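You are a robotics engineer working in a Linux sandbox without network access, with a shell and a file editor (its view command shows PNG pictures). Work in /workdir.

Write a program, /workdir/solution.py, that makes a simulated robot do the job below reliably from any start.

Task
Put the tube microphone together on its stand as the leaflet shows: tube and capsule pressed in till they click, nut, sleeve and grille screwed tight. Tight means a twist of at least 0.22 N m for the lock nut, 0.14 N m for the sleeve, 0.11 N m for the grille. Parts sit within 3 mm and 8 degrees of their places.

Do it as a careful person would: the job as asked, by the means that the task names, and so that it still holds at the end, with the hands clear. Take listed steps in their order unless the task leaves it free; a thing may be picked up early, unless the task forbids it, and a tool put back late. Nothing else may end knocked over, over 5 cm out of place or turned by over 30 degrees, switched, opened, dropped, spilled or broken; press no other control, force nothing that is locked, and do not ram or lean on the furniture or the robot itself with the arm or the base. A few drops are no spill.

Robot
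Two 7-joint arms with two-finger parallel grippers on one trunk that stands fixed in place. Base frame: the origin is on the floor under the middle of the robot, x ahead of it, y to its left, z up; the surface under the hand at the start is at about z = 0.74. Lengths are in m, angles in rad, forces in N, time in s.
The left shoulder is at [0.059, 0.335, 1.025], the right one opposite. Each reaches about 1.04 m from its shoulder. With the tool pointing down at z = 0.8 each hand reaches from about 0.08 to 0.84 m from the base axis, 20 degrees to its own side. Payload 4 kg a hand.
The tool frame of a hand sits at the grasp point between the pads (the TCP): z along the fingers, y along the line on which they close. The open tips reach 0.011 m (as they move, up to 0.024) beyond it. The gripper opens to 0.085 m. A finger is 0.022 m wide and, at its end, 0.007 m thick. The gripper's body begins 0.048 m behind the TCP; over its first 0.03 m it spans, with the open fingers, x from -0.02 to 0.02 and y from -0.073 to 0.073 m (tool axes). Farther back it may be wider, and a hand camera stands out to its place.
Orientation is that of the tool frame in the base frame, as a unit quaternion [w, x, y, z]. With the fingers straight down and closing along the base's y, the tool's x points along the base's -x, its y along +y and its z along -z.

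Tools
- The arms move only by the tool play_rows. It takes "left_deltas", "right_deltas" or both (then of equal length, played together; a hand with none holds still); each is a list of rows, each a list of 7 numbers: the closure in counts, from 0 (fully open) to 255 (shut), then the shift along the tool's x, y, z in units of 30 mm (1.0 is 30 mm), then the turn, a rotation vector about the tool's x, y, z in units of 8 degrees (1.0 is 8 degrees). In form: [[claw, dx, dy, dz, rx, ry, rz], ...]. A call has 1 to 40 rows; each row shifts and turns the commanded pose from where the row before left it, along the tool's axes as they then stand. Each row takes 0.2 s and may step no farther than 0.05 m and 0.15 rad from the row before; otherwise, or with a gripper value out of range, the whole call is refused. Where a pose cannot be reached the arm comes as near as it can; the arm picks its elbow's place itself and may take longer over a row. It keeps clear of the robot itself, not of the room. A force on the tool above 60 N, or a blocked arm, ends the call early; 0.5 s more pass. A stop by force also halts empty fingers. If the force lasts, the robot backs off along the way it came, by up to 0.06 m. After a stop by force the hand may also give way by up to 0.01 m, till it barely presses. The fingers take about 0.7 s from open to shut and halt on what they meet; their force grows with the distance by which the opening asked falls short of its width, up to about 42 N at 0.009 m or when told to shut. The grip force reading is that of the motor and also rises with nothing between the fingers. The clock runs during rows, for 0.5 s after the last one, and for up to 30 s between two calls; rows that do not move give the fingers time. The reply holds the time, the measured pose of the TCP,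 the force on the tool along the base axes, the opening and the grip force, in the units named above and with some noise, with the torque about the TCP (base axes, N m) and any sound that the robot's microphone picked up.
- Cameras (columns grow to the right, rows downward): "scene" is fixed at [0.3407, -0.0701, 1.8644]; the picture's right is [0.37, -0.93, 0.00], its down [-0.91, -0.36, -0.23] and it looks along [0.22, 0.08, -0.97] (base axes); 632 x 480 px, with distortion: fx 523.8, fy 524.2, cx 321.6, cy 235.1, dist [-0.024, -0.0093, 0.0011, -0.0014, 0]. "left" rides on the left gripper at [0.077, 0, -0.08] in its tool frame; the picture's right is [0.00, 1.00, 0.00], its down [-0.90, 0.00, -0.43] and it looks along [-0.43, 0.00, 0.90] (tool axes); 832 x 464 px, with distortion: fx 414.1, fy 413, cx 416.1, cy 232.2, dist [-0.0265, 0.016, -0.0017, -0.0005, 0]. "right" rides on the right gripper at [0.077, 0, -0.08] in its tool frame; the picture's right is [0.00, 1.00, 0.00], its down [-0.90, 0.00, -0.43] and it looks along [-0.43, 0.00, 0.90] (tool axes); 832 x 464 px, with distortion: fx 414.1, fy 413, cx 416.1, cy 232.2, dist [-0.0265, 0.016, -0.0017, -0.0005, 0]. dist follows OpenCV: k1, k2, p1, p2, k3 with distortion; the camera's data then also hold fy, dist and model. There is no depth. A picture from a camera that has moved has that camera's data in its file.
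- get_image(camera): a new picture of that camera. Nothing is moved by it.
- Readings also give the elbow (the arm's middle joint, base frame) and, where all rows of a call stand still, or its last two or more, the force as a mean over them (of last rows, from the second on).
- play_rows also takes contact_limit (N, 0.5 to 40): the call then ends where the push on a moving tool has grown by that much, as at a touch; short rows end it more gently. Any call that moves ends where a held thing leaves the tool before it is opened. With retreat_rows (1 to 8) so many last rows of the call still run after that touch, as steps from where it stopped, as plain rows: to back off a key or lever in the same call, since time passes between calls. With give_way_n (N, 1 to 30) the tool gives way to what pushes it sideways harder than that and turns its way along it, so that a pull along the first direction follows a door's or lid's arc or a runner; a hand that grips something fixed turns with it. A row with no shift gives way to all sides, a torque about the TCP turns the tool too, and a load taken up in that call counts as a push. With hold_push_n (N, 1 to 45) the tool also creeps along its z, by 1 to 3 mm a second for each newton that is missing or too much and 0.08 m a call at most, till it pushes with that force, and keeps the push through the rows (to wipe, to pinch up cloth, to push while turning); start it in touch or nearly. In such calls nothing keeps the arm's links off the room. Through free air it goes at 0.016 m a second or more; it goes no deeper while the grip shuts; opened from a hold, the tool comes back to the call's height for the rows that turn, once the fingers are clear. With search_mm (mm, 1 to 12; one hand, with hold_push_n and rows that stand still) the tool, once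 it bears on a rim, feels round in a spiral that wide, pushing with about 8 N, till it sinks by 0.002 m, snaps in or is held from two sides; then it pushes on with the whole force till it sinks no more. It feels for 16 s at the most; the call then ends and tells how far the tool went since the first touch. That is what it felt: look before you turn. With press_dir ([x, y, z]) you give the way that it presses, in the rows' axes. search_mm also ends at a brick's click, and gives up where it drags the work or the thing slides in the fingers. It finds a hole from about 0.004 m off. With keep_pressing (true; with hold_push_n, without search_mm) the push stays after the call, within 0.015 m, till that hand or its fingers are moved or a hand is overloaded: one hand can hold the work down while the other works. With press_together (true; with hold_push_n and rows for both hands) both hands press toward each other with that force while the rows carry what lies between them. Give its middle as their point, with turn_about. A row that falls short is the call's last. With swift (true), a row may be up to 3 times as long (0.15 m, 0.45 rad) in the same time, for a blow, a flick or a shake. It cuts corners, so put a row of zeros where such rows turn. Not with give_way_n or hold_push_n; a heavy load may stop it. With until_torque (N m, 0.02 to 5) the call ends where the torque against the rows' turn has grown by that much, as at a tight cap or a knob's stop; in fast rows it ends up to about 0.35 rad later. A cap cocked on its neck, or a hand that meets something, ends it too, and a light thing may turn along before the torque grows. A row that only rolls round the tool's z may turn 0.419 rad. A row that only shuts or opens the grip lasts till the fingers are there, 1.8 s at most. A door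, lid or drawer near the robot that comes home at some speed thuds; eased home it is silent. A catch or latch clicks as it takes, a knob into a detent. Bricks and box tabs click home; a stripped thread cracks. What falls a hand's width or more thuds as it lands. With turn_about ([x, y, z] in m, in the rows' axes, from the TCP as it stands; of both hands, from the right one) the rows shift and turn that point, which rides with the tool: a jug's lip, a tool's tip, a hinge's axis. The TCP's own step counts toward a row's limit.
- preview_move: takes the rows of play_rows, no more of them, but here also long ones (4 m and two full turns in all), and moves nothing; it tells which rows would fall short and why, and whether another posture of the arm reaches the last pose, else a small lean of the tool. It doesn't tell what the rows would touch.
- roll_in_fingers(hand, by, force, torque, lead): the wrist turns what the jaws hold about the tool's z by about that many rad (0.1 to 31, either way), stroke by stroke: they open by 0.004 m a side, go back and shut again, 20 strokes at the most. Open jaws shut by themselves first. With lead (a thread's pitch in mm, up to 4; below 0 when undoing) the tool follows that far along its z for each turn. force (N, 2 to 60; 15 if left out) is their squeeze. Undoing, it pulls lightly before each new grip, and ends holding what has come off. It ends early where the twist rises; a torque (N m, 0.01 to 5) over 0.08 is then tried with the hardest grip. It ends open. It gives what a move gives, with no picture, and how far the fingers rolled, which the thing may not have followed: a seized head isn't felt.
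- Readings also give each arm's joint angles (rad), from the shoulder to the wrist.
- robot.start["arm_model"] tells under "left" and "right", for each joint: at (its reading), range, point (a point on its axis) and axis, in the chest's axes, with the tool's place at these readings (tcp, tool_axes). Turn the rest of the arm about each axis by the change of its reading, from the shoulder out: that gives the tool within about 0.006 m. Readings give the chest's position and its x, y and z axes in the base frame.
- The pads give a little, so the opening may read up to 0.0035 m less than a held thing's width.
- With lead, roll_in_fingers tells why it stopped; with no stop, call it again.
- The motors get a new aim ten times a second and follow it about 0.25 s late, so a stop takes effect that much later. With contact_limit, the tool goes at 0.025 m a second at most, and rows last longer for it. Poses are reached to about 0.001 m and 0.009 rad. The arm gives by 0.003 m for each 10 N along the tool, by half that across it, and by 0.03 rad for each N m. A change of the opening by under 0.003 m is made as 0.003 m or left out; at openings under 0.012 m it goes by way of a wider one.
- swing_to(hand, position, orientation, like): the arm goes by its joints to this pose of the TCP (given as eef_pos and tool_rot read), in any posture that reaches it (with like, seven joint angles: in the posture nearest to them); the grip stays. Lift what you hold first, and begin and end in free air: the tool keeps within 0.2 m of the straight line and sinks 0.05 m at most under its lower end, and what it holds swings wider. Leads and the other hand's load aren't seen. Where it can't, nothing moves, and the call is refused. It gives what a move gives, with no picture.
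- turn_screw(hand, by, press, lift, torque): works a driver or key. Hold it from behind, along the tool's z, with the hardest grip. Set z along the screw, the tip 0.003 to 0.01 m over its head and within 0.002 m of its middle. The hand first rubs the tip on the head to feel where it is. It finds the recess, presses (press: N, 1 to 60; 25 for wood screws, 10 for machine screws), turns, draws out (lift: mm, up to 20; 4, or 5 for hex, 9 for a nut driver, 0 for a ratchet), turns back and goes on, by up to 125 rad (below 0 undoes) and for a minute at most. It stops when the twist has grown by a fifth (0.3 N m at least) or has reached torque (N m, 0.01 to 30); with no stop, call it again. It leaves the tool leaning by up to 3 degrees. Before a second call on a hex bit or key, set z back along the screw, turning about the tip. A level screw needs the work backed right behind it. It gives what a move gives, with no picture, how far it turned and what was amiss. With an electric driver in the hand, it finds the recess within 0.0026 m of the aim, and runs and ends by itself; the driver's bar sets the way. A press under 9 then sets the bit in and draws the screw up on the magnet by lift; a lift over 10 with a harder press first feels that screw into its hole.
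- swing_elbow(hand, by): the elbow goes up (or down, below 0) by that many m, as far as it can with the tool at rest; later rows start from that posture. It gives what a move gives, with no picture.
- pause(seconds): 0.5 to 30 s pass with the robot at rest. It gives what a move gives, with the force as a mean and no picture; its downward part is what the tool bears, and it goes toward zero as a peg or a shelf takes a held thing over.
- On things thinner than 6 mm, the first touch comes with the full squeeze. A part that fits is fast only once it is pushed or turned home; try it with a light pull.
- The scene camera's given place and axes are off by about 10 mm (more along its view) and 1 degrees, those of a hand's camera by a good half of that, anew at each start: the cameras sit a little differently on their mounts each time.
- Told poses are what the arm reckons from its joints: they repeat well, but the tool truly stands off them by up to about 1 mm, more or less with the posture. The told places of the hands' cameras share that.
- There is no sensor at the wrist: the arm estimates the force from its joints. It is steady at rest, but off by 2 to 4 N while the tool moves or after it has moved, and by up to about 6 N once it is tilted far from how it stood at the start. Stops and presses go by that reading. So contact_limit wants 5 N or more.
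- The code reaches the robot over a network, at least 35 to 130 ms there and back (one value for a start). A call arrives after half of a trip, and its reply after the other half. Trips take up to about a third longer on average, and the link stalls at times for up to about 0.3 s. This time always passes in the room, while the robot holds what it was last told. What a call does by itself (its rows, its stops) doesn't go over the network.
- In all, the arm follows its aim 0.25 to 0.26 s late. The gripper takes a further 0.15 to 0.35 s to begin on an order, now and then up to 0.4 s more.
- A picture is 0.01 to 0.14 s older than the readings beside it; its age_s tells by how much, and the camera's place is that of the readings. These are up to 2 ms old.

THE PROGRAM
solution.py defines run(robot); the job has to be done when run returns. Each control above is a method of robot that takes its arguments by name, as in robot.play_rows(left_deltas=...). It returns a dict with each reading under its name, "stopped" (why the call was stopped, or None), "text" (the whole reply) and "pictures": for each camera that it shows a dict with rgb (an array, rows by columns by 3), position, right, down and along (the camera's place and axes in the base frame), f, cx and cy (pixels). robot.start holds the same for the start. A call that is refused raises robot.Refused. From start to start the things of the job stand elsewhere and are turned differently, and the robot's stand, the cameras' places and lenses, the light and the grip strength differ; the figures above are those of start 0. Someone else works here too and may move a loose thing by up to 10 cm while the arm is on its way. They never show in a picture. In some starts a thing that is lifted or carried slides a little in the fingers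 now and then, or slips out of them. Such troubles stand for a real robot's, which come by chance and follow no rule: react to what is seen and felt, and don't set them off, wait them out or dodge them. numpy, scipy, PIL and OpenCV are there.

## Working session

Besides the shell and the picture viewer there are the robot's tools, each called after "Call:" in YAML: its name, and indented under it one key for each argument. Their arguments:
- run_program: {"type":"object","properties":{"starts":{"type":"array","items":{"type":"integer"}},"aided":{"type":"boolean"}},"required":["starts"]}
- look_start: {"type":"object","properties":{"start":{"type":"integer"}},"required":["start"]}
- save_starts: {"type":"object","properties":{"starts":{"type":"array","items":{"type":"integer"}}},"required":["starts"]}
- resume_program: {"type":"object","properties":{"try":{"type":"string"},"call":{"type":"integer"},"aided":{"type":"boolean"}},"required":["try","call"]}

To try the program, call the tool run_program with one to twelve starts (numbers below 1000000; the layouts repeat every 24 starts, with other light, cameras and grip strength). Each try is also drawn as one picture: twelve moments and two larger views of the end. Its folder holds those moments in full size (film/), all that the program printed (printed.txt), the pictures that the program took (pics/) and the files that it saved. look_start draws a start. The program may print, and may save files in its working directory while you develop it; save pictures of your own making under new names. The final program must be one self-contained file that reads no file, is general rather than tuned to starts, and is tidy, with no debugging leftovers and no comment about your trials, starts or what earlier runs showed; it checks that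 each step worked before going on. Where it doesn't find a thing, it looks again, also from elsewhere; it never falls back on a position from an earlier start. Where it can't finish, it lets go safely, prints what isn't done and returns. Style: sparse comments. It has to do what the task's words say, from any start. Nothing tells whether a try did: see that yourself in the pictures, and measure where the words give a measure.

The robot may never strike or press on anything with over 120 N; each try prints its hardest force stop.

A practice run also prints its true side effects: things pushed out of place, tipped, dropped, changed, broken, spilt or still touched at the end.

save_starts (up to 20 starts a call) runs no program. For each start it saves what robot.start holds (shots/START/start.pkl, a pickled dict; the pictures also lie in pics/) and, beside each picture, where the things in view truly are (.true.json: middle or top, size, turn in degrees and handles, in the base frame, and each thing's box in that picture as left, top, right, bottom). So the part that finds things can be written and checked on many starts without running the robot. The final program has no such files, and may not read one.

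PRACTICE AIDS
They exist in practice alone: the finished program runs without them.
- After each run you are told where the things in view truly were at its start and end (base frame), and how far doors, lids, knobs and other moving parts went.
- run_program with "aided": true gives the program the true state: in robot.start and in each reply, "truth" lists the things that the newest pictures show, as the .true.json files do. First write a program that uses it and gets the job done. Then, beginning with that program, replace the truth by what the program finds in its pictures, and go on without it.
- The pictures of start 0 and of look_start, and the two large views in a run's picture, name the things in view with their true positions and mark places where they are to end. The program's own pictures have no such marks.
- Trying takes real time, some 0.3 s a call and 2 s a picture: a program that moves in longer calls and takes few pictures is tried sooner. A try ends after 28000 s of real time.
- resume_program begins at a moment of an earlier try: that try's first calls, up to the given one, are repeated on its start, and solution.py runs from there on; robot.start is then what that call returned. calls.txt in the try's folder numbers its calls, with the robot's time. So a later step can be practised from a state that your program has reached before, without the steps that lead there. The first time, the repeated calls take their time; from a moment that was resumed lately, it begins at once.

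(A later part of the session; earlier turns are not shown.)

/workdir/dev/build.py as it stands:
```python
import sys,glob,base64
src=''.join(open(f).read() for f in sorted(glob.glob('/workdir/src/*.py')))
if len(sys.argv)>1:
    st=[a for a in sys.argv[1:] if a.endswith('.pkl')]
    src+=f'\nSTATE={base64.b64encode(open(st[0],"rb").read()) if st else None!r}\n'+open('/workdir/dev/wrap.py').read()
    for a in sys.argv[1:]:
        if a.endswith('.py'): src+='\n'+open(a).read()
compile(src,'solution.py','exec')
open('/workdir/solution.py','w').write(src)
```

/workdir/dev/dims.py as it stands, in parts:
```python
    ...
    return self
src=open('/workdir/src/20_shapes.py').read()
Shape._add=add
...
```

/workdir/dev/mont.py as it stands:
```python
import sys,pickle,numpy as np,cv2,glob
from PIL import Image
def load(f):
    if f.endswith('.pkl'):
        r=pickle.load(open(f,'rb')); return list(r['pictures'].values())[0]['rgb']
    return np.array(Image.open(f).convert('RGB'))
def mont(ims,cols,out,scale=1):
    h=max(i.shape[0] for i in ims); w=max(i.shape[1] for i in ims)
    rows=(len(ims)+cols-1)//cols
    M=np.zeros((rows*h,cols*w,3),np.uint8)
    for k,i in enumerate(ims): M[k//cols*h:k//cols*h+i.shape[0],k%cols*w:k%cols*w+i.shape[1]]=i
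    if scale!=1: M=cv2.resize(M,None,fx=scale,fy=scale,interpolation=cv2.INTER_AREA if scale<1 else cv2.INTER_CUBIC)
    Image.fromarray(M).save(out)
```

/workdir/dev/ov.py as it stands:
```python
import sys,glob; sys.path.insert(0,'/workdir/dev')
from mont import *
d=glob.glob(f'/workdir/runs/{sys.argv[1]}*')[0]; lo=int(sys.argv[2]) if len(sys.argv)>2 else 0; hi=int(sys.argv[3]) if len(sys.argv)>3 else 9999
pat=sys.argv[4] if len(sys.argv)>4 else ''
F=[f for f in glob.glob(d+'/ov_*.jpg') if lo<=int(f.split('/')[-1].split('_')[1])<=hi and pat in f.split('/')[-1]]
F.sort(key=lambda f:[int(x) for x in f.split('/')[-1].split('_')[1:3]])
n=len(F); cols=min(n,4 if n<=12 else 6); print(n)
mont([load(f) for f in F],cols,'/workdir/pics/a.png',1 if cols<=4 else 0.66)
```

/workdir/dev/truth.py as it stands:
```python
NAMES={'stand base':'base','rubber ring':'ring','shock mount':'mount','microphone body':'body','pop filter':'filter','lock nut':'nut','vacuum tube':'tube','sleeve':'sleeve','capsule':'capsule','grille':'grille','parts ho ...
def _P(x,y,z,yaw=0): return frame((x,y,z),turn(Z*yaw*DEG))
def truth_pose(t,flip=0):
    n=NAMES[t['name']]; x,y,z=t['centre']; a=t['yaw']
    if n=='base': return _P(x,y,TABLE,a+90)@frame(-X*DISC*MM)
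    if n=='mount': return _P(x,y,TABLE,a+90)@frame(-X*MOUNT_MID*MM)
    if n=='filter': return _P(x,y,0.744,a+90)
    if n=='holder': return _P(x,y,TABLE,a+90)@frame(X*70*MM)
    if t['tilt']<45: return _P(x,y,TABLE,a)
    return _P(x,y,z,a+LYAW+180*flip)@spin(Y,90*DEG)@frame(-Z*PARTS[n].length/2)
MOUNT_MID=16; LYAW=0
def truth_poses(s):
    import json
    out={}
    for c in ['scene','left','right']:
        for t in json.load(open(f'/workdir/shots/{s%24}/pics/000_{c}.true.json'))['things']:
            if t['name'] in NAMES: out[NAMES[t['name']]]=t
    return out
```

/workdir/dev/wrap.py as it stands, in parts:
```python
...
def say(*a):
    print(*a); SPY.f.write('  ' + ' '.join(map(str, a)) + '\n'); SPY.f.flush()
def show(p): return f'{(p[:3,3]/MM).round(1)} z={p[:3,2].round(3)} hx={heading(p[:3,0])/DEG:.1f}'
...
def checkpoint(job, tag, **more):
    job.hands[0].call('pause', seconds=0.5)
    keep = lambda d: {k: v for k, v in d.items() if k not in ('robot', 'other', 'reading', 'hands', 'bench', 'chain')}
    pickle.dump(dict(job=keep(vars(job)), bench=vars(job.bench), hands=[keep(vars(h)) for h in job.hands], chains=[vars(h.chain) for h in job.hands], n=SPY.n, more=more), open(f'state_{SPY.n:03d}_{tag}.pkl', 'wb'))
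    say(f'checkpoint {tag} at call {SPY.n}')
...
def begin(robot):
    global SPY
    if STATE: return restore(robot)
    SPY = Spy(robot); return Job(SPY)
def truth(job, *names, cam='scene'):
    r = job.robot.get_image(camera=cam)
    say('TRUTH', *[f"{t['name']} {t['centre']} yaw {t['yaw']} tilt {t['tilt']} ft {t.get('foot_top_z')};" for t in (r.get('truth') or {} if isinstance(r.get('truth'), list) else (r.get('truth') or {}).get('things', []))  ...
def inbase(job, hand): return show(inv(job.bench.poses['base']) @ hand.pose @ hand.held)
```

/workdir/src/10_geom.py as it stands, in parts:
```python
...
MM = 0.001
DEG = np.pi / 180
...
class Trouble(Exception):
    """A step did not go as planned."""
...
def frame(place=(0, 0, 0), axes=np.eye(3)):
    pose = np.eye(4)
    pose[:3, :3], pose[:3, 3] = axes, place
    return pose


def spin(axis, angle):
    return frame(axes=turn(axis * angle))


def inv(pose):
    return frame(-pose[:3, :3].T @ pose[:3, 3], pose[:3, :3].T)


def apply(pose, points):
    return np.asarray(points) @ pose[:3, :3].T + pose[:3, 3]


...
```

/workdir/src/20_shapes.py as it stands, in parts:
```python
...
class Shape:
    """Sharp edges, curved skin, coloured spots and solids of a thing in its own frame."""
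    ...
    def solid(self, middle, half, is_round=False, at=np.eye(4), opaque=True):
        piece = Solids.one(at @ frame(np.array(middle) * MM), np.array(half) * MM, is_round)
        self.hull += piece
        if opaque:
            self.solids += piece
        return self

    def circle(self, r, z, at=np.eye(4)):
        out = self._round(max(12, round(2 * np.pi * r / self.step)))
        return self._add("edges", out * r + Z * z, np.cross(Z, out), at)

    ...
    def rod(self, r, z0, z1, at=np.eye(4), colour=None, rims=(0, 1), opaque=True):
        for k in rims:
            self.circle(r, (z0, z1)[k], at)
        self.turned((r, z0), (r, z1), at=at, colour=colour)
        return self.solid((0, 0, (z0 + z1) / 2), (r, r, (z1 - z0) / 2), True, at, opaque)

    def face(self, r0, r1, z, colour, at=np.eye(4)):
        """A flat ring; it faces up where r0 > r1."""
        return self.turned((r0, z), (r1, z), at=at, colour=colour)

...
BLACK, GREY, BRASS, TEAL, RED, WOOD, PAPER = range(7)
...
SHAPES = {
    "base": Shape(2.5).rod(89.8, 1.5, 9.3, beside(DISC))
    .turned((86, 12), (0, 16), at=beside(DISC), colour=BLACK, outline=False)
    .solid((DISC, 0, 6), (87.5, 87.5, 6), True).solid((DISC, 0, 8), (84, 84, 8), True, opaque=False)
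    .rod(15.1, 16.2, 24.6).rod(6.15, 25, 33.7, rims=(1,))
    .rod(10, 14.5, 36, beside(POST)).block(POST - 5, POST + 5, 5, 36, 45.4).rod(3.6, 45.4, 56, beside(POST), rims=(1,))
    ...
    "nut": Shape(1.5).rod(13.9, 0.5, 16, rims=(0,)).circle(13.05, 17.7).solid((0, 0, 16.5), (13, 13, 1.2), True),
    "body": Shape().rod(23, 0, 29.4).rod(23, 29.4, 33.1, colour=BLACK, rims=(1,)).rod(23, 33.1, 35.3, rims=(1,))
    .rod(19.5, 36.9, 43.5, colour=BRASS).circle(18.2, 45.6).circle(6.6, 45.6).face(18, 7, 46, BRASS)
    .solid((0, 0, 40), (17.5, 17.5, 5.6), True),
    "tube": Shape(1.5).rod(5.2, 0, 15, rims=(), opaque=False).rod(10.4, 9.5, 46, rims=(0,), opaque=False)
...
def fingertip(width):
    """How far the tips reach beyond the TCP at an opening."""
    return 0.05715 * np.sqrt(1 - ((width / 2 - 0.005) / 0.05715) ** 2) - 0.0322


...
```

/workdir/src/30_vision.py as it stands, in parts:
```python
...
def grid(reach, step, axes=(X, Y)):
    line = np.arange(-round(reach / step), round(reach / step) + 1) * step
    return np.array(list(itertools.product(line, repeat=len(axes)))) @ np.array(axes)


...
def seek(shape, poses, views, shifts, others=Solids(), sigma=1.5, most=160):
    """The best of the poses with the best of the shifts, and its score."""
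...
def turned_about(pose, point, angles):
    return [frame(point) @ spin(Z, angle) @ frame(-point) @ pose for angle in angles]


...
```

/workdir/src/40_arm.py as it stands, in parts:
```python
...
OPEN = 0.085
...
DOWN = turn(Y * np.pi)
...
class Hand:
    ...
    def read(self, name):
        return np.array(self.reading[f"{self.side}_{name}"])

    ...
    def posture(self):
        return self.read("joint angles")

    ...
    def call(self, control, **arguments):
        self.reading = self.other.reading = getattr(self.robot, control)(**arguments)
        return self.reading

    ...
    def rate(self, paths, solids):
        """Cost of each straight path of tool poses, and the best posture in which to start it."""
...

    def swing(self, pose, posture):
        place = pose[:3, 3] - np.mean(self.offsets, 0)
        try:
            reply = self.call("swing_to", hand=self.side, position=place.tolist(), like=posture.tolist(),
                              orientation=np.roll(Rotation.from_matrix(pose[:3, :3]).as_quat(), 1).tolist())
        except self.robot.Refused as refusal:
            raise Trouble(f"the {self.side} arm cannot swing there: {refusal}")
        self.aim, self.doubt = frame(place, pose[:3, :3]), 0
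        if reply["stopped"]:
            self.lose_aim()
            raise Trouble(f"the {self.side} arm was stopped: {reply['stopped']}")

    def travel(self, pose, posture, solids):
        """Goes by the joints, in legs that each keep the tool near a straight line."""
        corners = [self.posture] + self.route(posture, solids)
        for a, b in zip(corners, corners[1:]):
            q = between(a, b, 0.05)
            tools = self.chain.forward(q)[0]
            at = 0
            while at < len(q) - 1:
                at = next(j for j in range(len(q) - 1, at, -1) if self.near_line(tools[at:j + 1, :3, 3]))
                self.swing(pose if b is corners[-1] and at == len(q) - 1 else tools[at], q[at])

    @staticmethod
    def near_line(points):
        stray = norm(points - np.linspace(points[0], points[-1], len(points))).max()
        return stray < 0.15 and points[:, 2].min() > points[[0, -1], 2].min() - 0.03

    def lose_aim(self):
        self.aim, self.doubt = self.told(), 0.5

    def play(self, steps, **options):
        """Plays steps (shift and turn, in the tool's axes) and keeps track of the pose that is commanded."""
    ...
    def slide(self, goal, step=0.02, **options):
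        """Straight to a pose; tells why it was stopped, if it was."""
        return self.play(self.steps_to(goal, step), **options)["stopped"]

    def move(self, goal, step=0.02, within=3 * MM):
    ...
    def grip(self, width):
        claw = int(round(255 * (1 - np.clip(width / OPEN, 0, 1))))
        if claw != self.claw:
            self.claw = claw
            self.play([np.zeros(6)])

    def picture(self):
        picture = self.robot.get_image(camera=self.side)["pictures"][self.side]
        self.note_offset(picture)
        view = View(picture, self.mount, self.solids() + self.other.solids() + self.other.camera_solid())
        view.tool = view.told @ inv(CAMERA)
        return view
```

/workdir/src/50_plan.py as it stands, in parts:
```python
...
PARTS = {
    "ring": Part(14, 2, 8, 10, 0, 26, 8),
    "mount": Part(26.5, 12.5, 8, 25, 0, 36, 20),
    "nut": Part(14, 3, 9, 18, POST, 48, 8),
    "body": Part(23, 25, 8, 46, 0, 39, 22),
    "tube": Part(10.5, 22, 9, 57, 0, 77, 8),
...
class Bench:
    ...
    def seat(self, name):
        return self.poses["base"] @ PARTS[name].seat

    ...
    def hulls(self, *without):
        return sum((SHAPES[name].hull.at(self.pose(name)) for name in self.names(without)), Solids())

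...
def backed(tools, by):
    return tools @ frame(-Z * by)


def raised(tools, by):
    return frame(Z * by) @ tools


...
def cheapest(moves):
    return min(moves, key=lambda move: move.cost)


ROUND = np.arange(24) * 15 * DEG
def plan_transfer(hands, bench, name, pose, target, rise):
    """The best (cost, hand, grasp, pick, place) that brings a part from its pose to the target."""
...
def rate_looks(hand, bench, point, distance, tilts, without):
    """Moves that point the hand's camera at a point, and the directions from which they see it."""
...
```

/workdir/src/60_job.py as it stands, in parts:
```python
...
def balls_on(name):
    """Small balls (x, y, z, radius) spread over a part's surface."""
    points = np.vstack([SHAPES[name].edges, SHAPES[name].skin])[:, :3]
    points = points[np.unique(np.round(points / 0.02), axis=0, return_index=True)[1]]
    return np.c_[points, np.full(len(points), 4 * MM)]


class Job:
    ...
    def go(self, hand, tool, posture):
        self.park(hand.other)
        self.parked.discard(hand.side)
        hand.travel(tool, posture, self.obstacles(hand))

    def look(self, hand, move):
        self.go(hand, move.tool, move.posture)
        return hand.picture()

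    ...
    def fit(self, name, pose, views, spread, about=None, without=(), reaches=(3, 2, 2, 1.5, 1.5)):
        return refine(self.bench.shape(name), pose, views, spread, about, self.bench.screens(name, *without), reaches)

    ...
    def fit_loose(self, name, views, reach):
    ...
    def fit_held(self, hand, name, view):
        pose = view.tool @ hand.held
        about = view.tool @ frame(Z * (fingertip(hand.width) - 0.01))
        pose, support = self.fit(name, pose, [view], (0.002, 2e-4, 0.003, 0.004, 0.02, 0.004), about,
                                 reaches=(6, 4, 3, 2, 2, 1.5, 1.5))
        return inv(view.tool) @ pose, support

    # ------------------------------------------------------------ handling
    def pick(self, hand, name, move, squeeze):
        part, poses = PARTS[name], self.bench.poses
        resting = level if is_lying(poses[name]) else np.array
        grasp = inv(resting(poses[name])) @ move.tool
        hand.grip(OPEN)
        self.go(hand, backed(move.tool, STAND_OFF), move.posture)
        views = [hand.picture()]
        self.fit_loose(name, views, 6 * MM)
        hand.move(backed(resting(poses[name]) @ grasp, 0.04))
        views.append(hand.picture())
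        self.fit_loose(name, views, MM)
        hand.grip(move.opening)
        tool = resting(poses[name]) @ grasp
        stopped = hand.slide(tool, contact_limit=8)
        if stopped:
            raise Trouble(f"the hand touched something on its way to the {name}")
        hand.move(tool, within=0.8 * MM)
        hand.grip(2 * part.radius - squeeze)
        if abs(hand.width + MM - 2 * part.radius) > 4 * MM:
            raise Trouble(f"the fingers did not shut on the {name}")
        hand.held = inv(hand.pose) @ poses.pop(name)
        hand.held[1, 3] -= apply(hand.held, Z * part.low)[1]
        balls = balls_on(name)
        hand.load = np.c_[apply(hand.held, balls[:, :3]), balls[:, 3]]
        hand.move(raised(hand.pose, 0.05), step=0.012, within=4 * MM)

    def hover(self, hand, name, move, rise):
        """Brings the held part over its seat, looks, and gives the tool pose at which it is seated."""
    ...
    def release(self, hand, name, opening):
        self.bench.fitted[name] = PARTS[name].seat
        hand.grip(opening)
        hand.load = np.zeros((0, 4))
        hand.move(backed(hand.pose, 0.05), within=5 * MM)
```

View /workdir/pics/a.png

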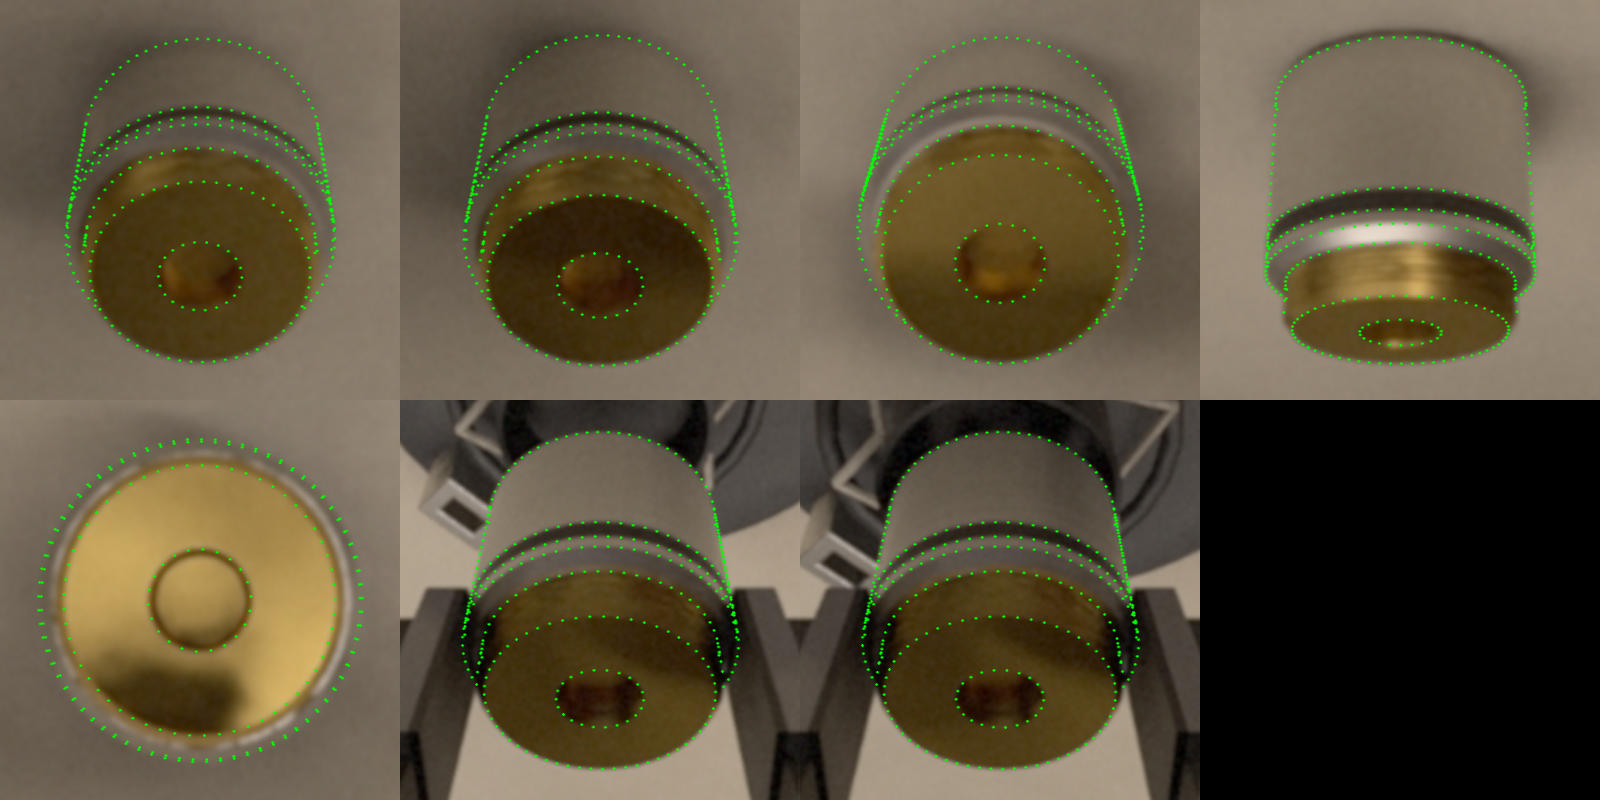

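```bash
cd /workdir && python3 - <<'E'
import re
def sub(f,a,b):
    s=open(f).read(); assert s.count(a)==1,(f,a,s.count(a)); open(f,'w').write(s.replace(a,b))
sub('src/20_shapes.py','''Shape().rod(23, 0, 29.4).rod(23, 29.4, 33.1, colour=BLACK, rims=(1,)).rod(23, 33.1, 35.3, rims=(1,))
    .rod(19.5, 36.9, 43.5, colour=BRASS).circle(18.2, 45.6).circle(6.6, 45.6).face(18, 7, 46, BRASS)
    .solid((0, 0, 40), (17.5, 17.5, 5.6), True),''','''Shape().rod(23.05, 1.55, 29.45).rod(23.05, 29.45, 33.1, colour=BLACK, rims=(1,))
    .rod(23.05, 33.1, 35.55, rims=(1,)).rod(19.6, 37.2, 43.5, colour=BRASS, rims=(0,)).circle(18.15, 45.5)
    .circle(6.85, 45.5).face(18, 7, 46, BRASS).solid((0, 0, 22.7), (17.5, 17.5, 22.7), True),''')
sub('src/40_arm.py','''    def swing(self, pose, posture):
        place = pose[:3, 3] - np.mean(self.offsets, 0)
        try:
            reply = self.call("swing_to", hand=self.side, position=place.tolist(), like=posture.tolist(),
                              orientation=np.roll(Rotation.from_matrix(pose[:3, :3]).as_quat(), 1).tolist())
        except self.robot.Refused as refusal:
            raise Trouble(f"the {self.side} arm cannot swing there: {refusal}")
        self.aim, self.doubt = frame(place, pose[:3, :3]), 0
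''','''    def swing(self, tools, postures):
        """To the last of the poses by the joints; where that is refused, halfway and on, or through all of them."""
        pose, half = tools[-1], len(tools) // 2
        place = pose[:3, 3] - np.mean(self.offsets, 0)
        try:
            reply = self.call("swing_to", hand=self.side, position=place.tolist(), like=postures[-1].tolist(),
                              orientation=np.roll(Rotation.from_matrix(pose[:3, :3]).as_quat(), 1).tolist())
        except self.robot.Refused:
            if half < 4:
                return self.move(pose)
            self.swing(tools[:half + 1], postures[:half + 1])
            return self.swing(tools[half:], postures[half:])
        self.aim, self.doubt = frame(place, pose[:3, :3]), 0
''')
sub('src/40_arm.py','''            at = 0
            while at < len(q) - 1:
                at = next(j for j in range(len(q) - 1, at, -1) if self.near_line(tools[at:j + 1, :3, 3]))
                self.swing(pose if b is corners[-1] and at == len(q) - 1 else tools[at], q[at])
''','''            if b is corners[-1]:
                tools[-1] = pose
            at = 0
            while at < len(q) - 1:
                to = next(j for j in range(len(q) - 1, at, -1) if self.near_line(tools[at:j + 1, :3, 3]))
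                self.swing(tools[at:to + 1], q[at:to + 1])
                at = to
''')
sub('src/60_job.py','''        pose = view.tool @ hand.held
        about = view.tool @ frame(Z * (fingertip(hand.width) - 0.01))
        pose, support = self.fit(name, pose, [view], (0.002, 2e-4, 0.003, 0.004, 0.02, 0.004), about,
                                 reaches=(6, 4, 3, 2, 2, 1.5, 1.5))
        return inv(view.tool) @ pose, support
''','''        """How a part sits in the fingers: it may have slid between the pads, and perhaps tipped."""
        pivot = frame(Z * (fingertip(hand.width) - PARTS[name].bite / 2))
        shifts, screens = grid(8 * MM, 0.8 * MM, view.tool[:3, [0, 2]].T), self.bench.screens(name)
        fits = []
        for tips, loose in (([0], 0.002), ([-16, -12, -8, -4, 4, 8, 12, 16], 0.03)):
            poses = [view.tool @ pivot @ spin(Y, tip * DEG) @ inv(pivot) @ hand.held for tip in tips]
            pose = seek(SHAPES[name], poses, [view], shifts, screens, most=400)[0]
            fits.append(self.fit(name, pose, [view], (0.002, 2e-4, 0.002, 0.004, loose, 0.004), view.tool @ pivot))
        pose, support = fits[int(fits[1][1] > 1.2 * fits[0][1] + 0.01)]
        return inv(view.tool) @ pose, support
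''')
sub('src/60_job.py','''        balls = balls_on(name)
''','''        self.gripped(hand, name)
        balls = balls_on(name)
''')
E
cat > dev/exp5.py <<'E'
def orient(job, name):
    B = job.bench; mid = apply(B.poses[name], Z * PARTS[name].length / 2); hand = job.hands[int(mid[1] < 0)]
    hand.grip(OPEN); v = job.look(hand, cheapest(rate_looks(hand, B, mid, 0.22, (0, 15, 30), (name,))))
    B.poses[name], s = seek(SHAPES[name], turned_about(B.poses[name], mid, np.arange(72) * 5 * DEG), [v], grid(0.004, 0.001), B.screens(name))
    job.fit_loose(name, [v], MM)
TN = {v: k for k, v in NAMES.items()}
def gripped(self, hand, name):
    h, s = self.fit_held(hand, name, hand.picture()); say('gripped', show(hand.held), '| seen', show(h), round(s, 2))
Job.gripped = gripped
def extra(r): return [l[:90] for l in r['text'].split('\n') if l and not l.startswith(('left_', 'right_', 'time', 'chest')) and 'joints' not in l]
def press(job, hand, force, search=4):
    down = (-hand.pose[2, :3]).tolist()
    r = hand.play([np.zeros(6)] * 8, hold_push_n=force, press_dir=down, **({'search_mm': search} if search else {}))
    say('pressed', force, inbase(job, hand), hand.read('wrist_force'), extra(r))
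def lower(job, hand, tool, limit=6):
    hand.slide(raised(tool, -0.004), step=0.0015, contact_limit=limit)
    say('lowered', inbase(job, hand), hand.read('wrist_force'), extra(hand.reading))
    return hand.pose[2, 3] - tool[2, 3]
def seen(job, hand, name):
    hand.grip(OPEN); v = hand.picture()
    p = seek(SHAPES[name], [job.bench.pose(name)], [v], grid(0.02, 0.0007, (Z,)), job.bench.screens(name), most=400)[0]
    p, s = job.fit(name, p, [v], (.0005, .0005, .003, .01, .01, .02))
    say('seen', name, show(inv(job.bench.poses['base']) @ p), round(s, 2)); truth(job, TN[name], 'base', cam=hand.side)
SCREW = {'nut': (56 + 3, 0.3), 'sleeve': (75 + 9 + 45, 0.2), 'grille': (153 + 8 + 15, 0.17)}
def screw(job, name):
    B = job.bench; part = PARTS[name]; hand = job.hands[0]; z, torque = SCREW[name]
    at = lambda a: B.poses['base'] @ frame((part.seat[0, 3], 0, z * MM)) @ spin(Z, a) @ frame(axes=DOWN) @ frame(-Z * fingertip(2 * part.radius))
    tools = np.array([at(a) for a in ROUND]); paths = np.stack([backed(tools, 0.07), tools], 1)
    cost, q = hand.rate(paths, B.hulls()); k = cost.argmin()
    hand.grip(OPEN); job.go(hand, paths[k, 0], q[k]); v = hand.picture(); job.fit_loose('base', [v], 3 * MM)
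    hand.grip(2 * part.radius + 0.012); hand.slide(at(ROUND[k]), contact_limit=8); hand.move(at(ROUND[k]), within=0.6 * MM)
    checkpoint(job, 'screw_' + name)
    for k in range(6):
        r = hand.call('roll_in_fingers', hand='left', by=20, force=20, torque=torque, lead=1.25); hand.lose_aim(); hand.claw = int(255 * (1 - hand.width / OPEN))
        say('rolled', r.get('fingers rolled'), r.get('strokes'), r['stopped'], hand.pose[2, 3]); truth(job, TN[name], 'base', 'body', cam='left')
        if r['stopped']: break
    hand.move(backed(hand.pose, 0.07))
def run(robot):
    job = begin(robot); B = job.bench
    for name in PARTS:
        if name in B.fitted: continue
        rise = PARTS[name].sinks + 0.04
        cost, hand, lean, pick, place = plan_transfer(job.hands, B, name, B.poses[name], B.seat(name), rise)
        say('==', name, round(cost, 2), hand.side, round(lean / DEG))
        job.pick(hand, name, pick, 0.003 if name == 'ring' else 0.006 if name == 'tube' else 0.012)
        tool = job.hover(hand, name, place, rise)
        say('held', show(hand.held), hand.width)
        checkpoint(job, 'hover_' + name, tool=tool, opening=place.opening, side=hand.side)
        left = lower(job, hand, tool)
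        if left > PARTS[name].sinks - 0.002 and name != 'body': press(job, hand, 10)
        for f in (10, 20, 30) if name in ('tube', 'capsule', 'body') else (): press(job, hand, f, 0)
        job.release(hand, name, place.opening)
        seen(job, hand, name)
        checkpoint(job, 'set_' + name)
        if name == STOP: return
        if name in SCREW: screw(job, name); seen(job, job.hands[0], name)
STOP = 'sleeve'
E
sed -n '1,12p' dev/truth.py > dev/names.py; python3 dev/build.py runs/012_start18/state_110_done_nut.pkl dev/names.py dev/exp5.py; tail -3 dev/names.py
```

```text
    return _P(x,y,z,a+LYAW+180*flip)@spin(Y,90*DEG)@frame(-Z*PARTS[n].length/2)
MOUNT_MID=16; LYAW=0
def truth_poses(s):Traceback (most recent call last):
  File "/workdir/dev/build.py", line 8, in <module>
    compile(src,'solution.py','exec')
    ~~~~~~~^^^^^^^^^^^^^^^^^^^^^^^^^^
  File "solution.py", line 1249
    B.poses[name], s = seek(SHAPES[name], turned_about(B.poses[name], mid, np.arange(72) * 5 * DEG), [v], grid(0.004, 0.001), B.screens(name))
IndentationError: expected an indented block after function definition on line 1247
```

Call:
resume_program:
  try: "012_start18"
  call: 110
  aided: true

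```text
start 18: the program crashed; ended at 376 s after 12 calls; force stops 0; side effects: none; picture: runs/013_start18/film.png
truly, at the start (base frame, m): stand base middle [0.481, 0.147, 0.768], turned 90.0 degrees; rubber ring middle [0.583, 0.336, 0.745], turned -36.0 degrees; shock mount middle [0.707, 0.264, 0.751], turned -177.0 degrees; microphone body middle [0.722, 0.466, 0.763], turned 0.0 degrees; pop filter middle [0.639, -0.171, 0.851], turned -77.0 degrees; lock nut middle [0.492, 0.519, 0.749], turned 47.0 degrees; vacuum tube middle [0.456, -0.269, 0.75], turned -164.0 degrees; sleeve middle [0.632, 0.021, 0.763], turned -127.0 degrees; capsule middle [0.716, 0.095, 0.752], turned 42.0 degrees; grille middle [0.44, -0.028, 0.763], turned 126.0 degrees; parts holder middle [0.571, -0.187, 0.752], turned -77.0 degrees
truly, at the end (base frame, m): stand base middle [0.482, 0.147, 0.768], turned 90.0 degrees; shock mount middle [0.479, 0.147, 0.787], turned 90.0 degrees; microphone body middle [0.722, 0.466, 0.763], turned 0.0 degrees; pop filter middle [0.639, -0.171, 0.851], turned -77.0 degrees; lock nut middle [0.43, 0.146, 0.797], turned 10.0 degrees; vacuum tube middle [0.456, -0.269, 0.75], turned -164.0 degrees; sleeve middle [0.632, 0.021, 0.763], turned -127.0 degrees; capsule middle [0.716, 0.095, 0.752], turned 42.0 degrees; grille middle [0.44, -0.028, 0.763], turned 126.0 degrees
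== nut 0.77 left 0
Traceback (most recent call last):
  File "solution.py", line 1288, in run
    job.pick(hand, name, pick, 0.003 if name == 'ring' else 0.006)
    ~~~~~~~~^^^^^^^^^^^^^^^^^^^^^^^^^^^^^^^^^^^^^^^^^^^^^^^^^^^^^^
  File "solution.py", line 1112, in pick
    raise Trouble(f"the fingers did not shut on the {name}")
<run_path>.Trouble: the fingers did not shut on the nut
```

```bash
cd /workdir && sed -n '1,11p' dev/truth.py > dev/names.py; python3 dev/build.py runs/012_start18/state_110_done_nut.pkl dev/names.py dev/exp5.py && echo built
```

```text
built
```

Call:
resume_program:
  try: "012_start18"
  call: 110
  aided: true

```text
start 18: the program ran to its end; ended at 502 s after 92 calls; force stops 0; side effects: none; picture: runs/014_start18/film.png
truly, at the start (base frame, m): stand base middle [0.481, 0.147, 0.768], turned 90.0 degrees; rubber ring middle [0.583, 0.336, 0.745], turned -36.0 degrees; shock mount middle [0.707, 0.264, 0.751], turned -177.0 degrees; microphone body middle [0.722, 0.466, 0.763], turned 0.0 degrees; pop filter middle [0.639, -0.171, 0.851], turned -77.0 degrees; lock nut middle [0.492, 0.519, 0.749], turned 47.0 degrees; vacuum tube middle [0.456, -0.269, 0.75], turned -164.0 degrees; sleeve middle [0.632, 0.021, 0.763], turned -127.0 degrees; capsule middle [0.716, 0.095, 0.752], turned 42.0 degrees; grille middle [0.44, -0.028, 0.763], turned 126.0 degrees; parts holder middle [0.571, -0.187, 0.752], turned -77.0 degrees
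truly, at the end (base frame, m): stand base middle [0.482, 0.147, 0.768], turned 90.0 degrees; shock mount middle [0.479, 0.147, 0.787], turned 90.0 degrees; microphone body middle [0.495, 0.147, 0.803], turned -39.0 degrees; pop filter middle [0.639, -0.171, 0.851], turned -77.0 degrees; lock nut middle [0.43, 0.146, 0.797], turned 10.0 degrees; vacuum tube middle [0.577, -0.002, 0.75], turned 170.0 degrees; sleeve middle [0.495, 0.147, 0.865], turned 2.0 degrees; capsule middle [0.716, 0.095, 0.752], turned 42.0 degrees; grille middle [0.434, -0.037, 0.763], turned 36.0 degrees; microphone leaflet middle [0.884, 0.095, 0.873], turned -90.0 degrees; parts holder middle [0.571, -0.187, 0.752], turned -77.0 degrees
== body 1.24 left -10
gripped [ 5.9  0.  48.6] z=[-0.173 -0.    -0.985] hx=-104.7 | seen [ 6.1  0.1 48.4] z=[-0.174 -0.001 -0.985] hx=-104.7 0.32
held [ 6.4  0.1 48.2] z=[-0.176 -0.001 -0.984] hx=-104.7 0.0456
checkpoint hover_body at call 126
lowered [ 0.4  0.6 40.4] z=[-0.001 -0.002  1.   ] hx=149.9 [ 0.3 -0.6  0.2] ['stopped in row 20 (left hand): the force on the tool changed by as much as was asked; the ']
pressed 10 [ 0.   0.6 40.4] z=[-0.     0.001  1.   ] hx=149.9 [-1.7  0.7  8.6] []
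pressed 20 [-0.3  0.7 40.3] z=[0.004 0.002 1.   ] hx=150.0 [-3.4  2.3 19.7] []
pressed 30 [-0.6  0.9 40.3] z=[0.005 0.003 1.   ] hx=150.0 [-5.9  3.5 29. ] []
seen body [-0.1 -0.1 40.1] z=[-0.002 -0.002  1.   ] hx=-0.0 0.13
TRUTH stand base [0.482, 0.147, 0.768] yaw 90.0 tilt 0 ft [0.74, 0.796]; microphone body [0.496, 0.146, 0.803] yaw -30.0 tilt 0 ft [0.78, 0.826];
checkpoint set_body at call 137
== tube 4.32 right 90
gripped [-32.7   0.1  16.5] z=[ 1.    -0.004 -0.003] hx=36.3 | seen [-28.9   0.2  12.8] z=[ 0.998 -0.004 -0.068] hx=1.3 0.1
held [-27.9   0.1  13.4] z=[ 0.996  0.001 -0.09 ] hx=1.0 0.0204
checkpoint hover_tube at call 161
lowered [ 0.5  1.6 73.9] z=[0.001 0.009 1.   ] hx=-107.9 [ 1.  -1.5 33. ] []
pressed 10 [ 2.7  3.3 73.2] z=[-0.019 -0.029  0.999] hx=-108.0 [2.5 3.1 9.3] []
pressed 20 [ 2.3  2.8 72.9] z=[-0.013 -0.013  1.   ] hx=-107.8 [-0.8 -0.6 21.1] []
pressed 30 [ 1.9  2.  72.9] z=[-0.006 -0.     1.   ] hx=-107.9 [-1.  -2.  29.9] []
seen tube [ 0.  -0.  58.1] z=[ 0. -0.  1.] hx=0.0 0.01
TRUTH stand base [0.482, 0.147, 0.768] yaw 90.0 tilt 0 ft [0.74, 0.796]; vacuum tube [0.577, -0.002, 0.751] yaw 167.0 tilt 90 ft [0.739, 0.762];
checkpoint set_tube at call 172
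== sleeve 0.73 left 75
gripped [-50.8   0.   20.6] z=[ 0.967 -0.001 -0.254] hx=0.1 | seen [-53.7   0.1  21.7] z=[ 0.967 -0.001 -0.255] hx=0.1 0.28
held [-53.2   0.2  21.2] z=[ 0.966 -0.003 -0.257] hx=0.0 0.0444
checkpoint hover_sleeve at call 194
lowered [-0.3 -1.3 81.9] z=[-0.003 -0.     1.   ] hx=75.0 [0.1 3.3 3.2] ['stopped in row 35 (left hand): the force on the tool changed by as much as was asked; the ']
seen sleeve [ 0.5  0.3 81.3] z=[ 0.002 -0.002  1.   ] hx=0.1 0.38
TRUTH stand base [0.482, 0.147, 0.768] yaw 90.0 tilt 0 ft [0.74, 0.796]; sleeve [0.495, 0.147, 0.865] yaw 2.0 tilt 0 ft [0.822, 0.908];
checkpoint set_sleeve at call 201
```

```bash
cd /workdir && sed -n '/== tube/,/== sleeve/p' runs/014_start18/log.txt | cut -c1-250 | grep -v get_image | head -50; python3 dev/ov.py 014 140 201
```

```text
  == tube 4.32 right 90
#138 swing_to left t=402.9 pos=[0.2687, 0.519, 1.1002] F=[-0.1, -1.3, -0.8] T=[0.28, 0.02, -0.03] w=0.0852 g=0.1
#139 swing_to right t=413.0 pos=[0.4546, -0.2609, 0.846] F=[0.5, -0.6, -0.5] T=[0.08, 0.15, -0.04] w=0.0852 g=0.1
  fit tube [ 465.7 -296.   749.3] z=[-0.304  0.953  0.018] hx=120.2 moved [ 0.49  0.3  -1.69] 3.3 sup 0.12
#141 play_rows 3 rows claw 0 sum [-0.16  0.02  1.33 -0.    0.4  -0.1 ] t=414.4 pos=[0.4563, -0.2664, 0.8056] F=[0.6, -0.3, -0.7] T=[0.05, 0.14, -0.12] w=0.0852 g=0.0
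  fit tube [ 465.3 -296.   748.4] z=[-0.286  0.957  0.055] hx=108.4 moved [ 0.95  0.43 -0.91] 2.9 sup 0.12
#143 play_rows 1 rows claw 168 sum [0. 0. 0. 0. 0. 0.] t=416.3 pos=[0.4565, -0.2665, 0.8057] F=[0.8, -0.5, -0.4] T=[0.04, 0.15, -0.11] w=0.0288 g=0.2
#144 play_rows 2 rows claw 168 sum [-0.03  0.    1.32 -0.    0.26  0.13] contact_limit=8 t=418.4 pos=[0.4561, -0.2664, 0.7659] F=[-0.3, -0.1, -0.6] T=[-0.03, -0.01, 0.09] w=0.0288 g=0.1
#145 play_rows 1 rows claw 168 sum [-0. -0. -0.  0. -0.  0.] t=419.2 pos=[0.4563, -0.2663, 0.7662] F=[-0.2, 0.0, -0.7] T=[-0.05, 0.0, 0.09] w=0.0288 g=0.0
#146 play_rows 1 rows claw 210 sum [0. 0. 0. 0. 0. 0.] t=420.4 pos=[0.4563, -0.2663, 0.7663] F=[-0.5, 0.5, -0.8] T=[-0.16, -0.08, 0.1] w=0.0204 g=24.8
  fit tube [ 464.6 -294.3  751.6] z=[-0.287  0.956  0.055] hx=107.1 moved [-0.04  0.4   0.85] 0.1 sup 0.07
  fit tube [ 464.2 -292.5  752.2] z=[-0.284  0.951  0.12 ] hx=106.9 moved [0.12 0.08 0.39] 0.3 sup 0.10
  gripped [-32.7   0.1  16.5] z=[ 1.    -0.004 -0.003] hx=36.3 | seen [-28.9   0.2  12.8] z=[ 0.998 -0.004 -0.068] hx=1.3 0.1
#148 play_rows 5 rows claw 210 sum [ 0.08 -0.01 -1.67  0.03 -0.02  0.03] t=422.3 pos=[0.4559, -0.2667, 0.8161] F=[-0.6, -0.8, -1.1] T=[-0.05, -0.16, -0.11] w=0.0204 g=24.7
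#149 swing_to right t=424.6 pos=[0.4663, -0.1555, 0.8387] F=[0.6, -0.6, -0.7] T=[0.24, 0.03, -0.02] w=0.0204 g=25.0
REFUSED swing_to {'hand': 'right', 'position': [0.489, 0.107, 0.893], 'orientation': [-0.376, 0.572, 0.473, 0.555]} it found no way there; nothing moved
#150 swing_to right t=427.7 pos=[0.5414, -0.001, 0.8312] F=[1.4, -0.6, -0.8] T=[0.1, -0.04, 0.26] w=0.0204 g=24.9
#151 swing_to right t=430.4 pos=[0.4893, 0.1072, 0.8924] F=[0.3, 1.5, -1.3] T=[0.2, -0.19, 0.14] w=0.0204 g=25.1
#152 swing_to right t=431.5 pos=[0.4913, 0.1324, 0.897] F=[1.5, 2.6, -1.7] T=[0.29, -0.38, 0.39] w=0.0204 g=24.7
  fit tube [494.6 146.  866.5] z=[-0.007  0.001  1.   ] hx=75.0 moved [-0.06 -0.4   0.24] 0.2 sup 0.17
  fit tube [494.4 145.4 868.9] z=[-0.025 -0.084  0.996] hx=75.0 moved [ 0.02 -0.09  0.42] 1.0 sup 0.22
  fit base [495.4 151.3 739.9] z=[-0.  0.  1.] hx=-176.4 moved [-1.06  0.45  0.06] 0.5 sup 0.51
#154 play_rows 3 rows claw 210 sum [-1.04 -0.03  0.33  0.   -0.64  0.02] t=433.0 pos=[0.4929, 0.1407, 0.8662] F=[0.1, 2.6, -1.9] T=[0.13, -0.27, 0.21] w=0.0204 g=24.5
  fit tube [495.5 151.9 837.4] z=[0.003 0.001 1.   ] hx=75.0 moved [-0.18 -0.46  0.62] 0.2 sup 0.19
  fit tube [497.3 158.5 841.9] z=[-0.066 -0.254  0.965] hx=75.0 moved [-0.02  0.04 -0.7 ] 0.7 sup 0.21
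  fit base [495.4 151.  740.1] z=[-0.  0.  1.] hx=-177.1 moved [ 0.04 -0.25  0.14] 0.7 sup 0.33
#156 play_rows 1 rows claw 210 sum [-0.31  0.    0.01 -0.   -0.   -0.03] t=434.3 pos=[0.4935, 0.1402, 0.8605] F=[-0.8, 1.5, 3.7] T=[0.35, -0.21, 0.29] w=0.0204 g=24.4
#157 play_rows 1 rows claw 210 sum [-0.04 -0.01 -0.   -0.    0.    0.  ] t=435.0 pos=[0.4935, 0.1404, 0.8605] F=[0.7, 2.1, 5.0] T=[0.32, -0.28, 0.28] w=0.0204 g=25.1
#158 play_rows 1 rows claw 210 sum [-0.21 -0.02 -0.02  0.02 -0.06  0.01] t=435.8 pos=[0.4933, 0.1405, 0.8604] F=[0.2, 1.8, 11.9] T=[0.59, -0.3, 0.15] w=0.0204 g=24.9
#159 play_rows 1 rows claw 210 sum [-0.24 -0.02 -0.03  0.01 -0.09  0.07] t=436.6 pos=[0.4933, 0.1403, 0.8603] F=[0.4, 0.0, 22.5] T=[0.62, -0.34, 0.17] w=0.0204 g=24.8
#160 play_rows 1 rows claw 210 sum [-0.28 -0.03 -0.02 -0.02 -0.12  0.04] t=437.3 pos=[0.4932, 0.1408, 0.8597] F=[1.3, 0.3, 32.7] T=[0.74, -0.32, 0.26] w=0.0204 g=25.3
  held [-27.9   0.1  13.4] z=[ 0.996  0.001 -0.09 ] hx=1.0 0.0204
#161 pause seconds=0.5 t=438.4
  checkpoint hover_tube at call 161
#162 play_rows 12 rows claw 210 sum [-0.6  -0.    0.02 -0.03 -0.09  0.03] contact_limit=6 t=441.4 pos=[0.4925, 0.138, 0.8426] F=[1.0, -1.5, 33.0] T=[0.69, -0.19, 0.18] w=0.0204 g=26.4
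  lowered [ 0.5  1.6 73.9] z=[0.001 0.009 1.   ] hx=-107.9 [ 1.  -1.5 33. ] []
#163 play_rows 8 rows claw 210 sum [0. 0. 0. 0. 0. 0.] hold_push_n=10 press_dir=[-0.997, 0.002, 0.081] t=443.5 pos=[0.4909, 0.1373, 0.8423] F=[2.5, 3.1, 9.3] T=[0.37, -0.19, 0.18] w=0.0204 g=24.5
  pressed 10 [ 2.7  3.3 73.2] z=[-0.019 -0.029  0.999] hx=-108.0 [2.5 3.1 9.3] []
#164 play_rows 8 rows claw 210 sum [0. 0. 0. 0. 0. 0.] hold_push_n=20 press_dir=[-0.992, 0.009, 0.123] t=445.7 pos=[0.4912, 0.1374, 0.8419] F=[-0.8, -0.6, 21.1] T=[0.59, -0.17, 0.23] w=0.0204 g=24.5
  pressed 20 [ 2.3  2.8 72.9] z=[-0.013 -0.013  1.   ] hx=-107.8 [-0.8 -0.6 21.1] []
#165 play_rows 8 rows claw 210 sum [0. 0. 0. 0. 0. 0.] hold_push_n=30 press_dir=[-0.994, 0.007, 0.107] t=447.9 pos=[0.4913, 0.1378, 0.8417] F=[-1.0, -2.0, 29.9] T=[0.71, -0.15, 0.19] w=0.0204 g=24.3
  pressed 30 [ 1.9  2.  72.9] z=[-0.006 -0.     1.   ] hx=-107.9 [-1.  -2.  29.9] []
#166 play_rows 1 rows claw 150 sum [0. 0. 0. 0. 0. 0.] t=449.0 pos=[0.4895, 0.1402, 0.8398] F=[-2.8, 0.1, 27.5] T=[0.62, -0.74, 0.2] w=0.0356 g=0.0
#167 play_rows 3 rows claw 150 sum [-0.06 -0.08 -1.6  -0.02 -0.   -0.09] t=450.2 pos=[0.4742, 0.089, 0.8238] F=[1.2, 3.8, -0.8] T=[0.08, -0.18, 0.18] w=0.0352 g=0.0
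#168 play_rows 2 rows claw 150 sum [ 0.74  0.07  0.07  0.03  0.34 -0.11] t=451.1 pos=[0.4776, 0.0935, 0.8458] F=[0.7, 2.2, -2.0] T=[0.24, -0.26, 0.24] w=0.0352 g=0.0
#169 play_rows 1 rows claw 0 sum [0. 0. 0. 0. 0. 0.] t=452.7 pos=[0.4775, 0.0935, 0.8458] F=[0.7, 2.1, -2.0] T=[0.23, -0.27, 0.25] w=0.0852 g=0.0
  fit tube [495.4 151.1 798.2] z=[-0.     0.001  1.   ] hx=-177.1 moved [-0.01  0.02  0.73] 0.0 sup 0.01
  seen tube [ 0.  -0.  58.1] z=[ 0. -0.  1.] hx=0.0 0.01
  TRUTH stand base [0.482, 0.147, 0.768] yaw 90.0 tilt 0 ft [0.74, 0.796]; vacuum tube [0.577, -0.002, 0.751] yaw 167.0 tilt 90 ft [0.739, 0.762];
#172 pause seconds=0.5 t=454.1
22
```

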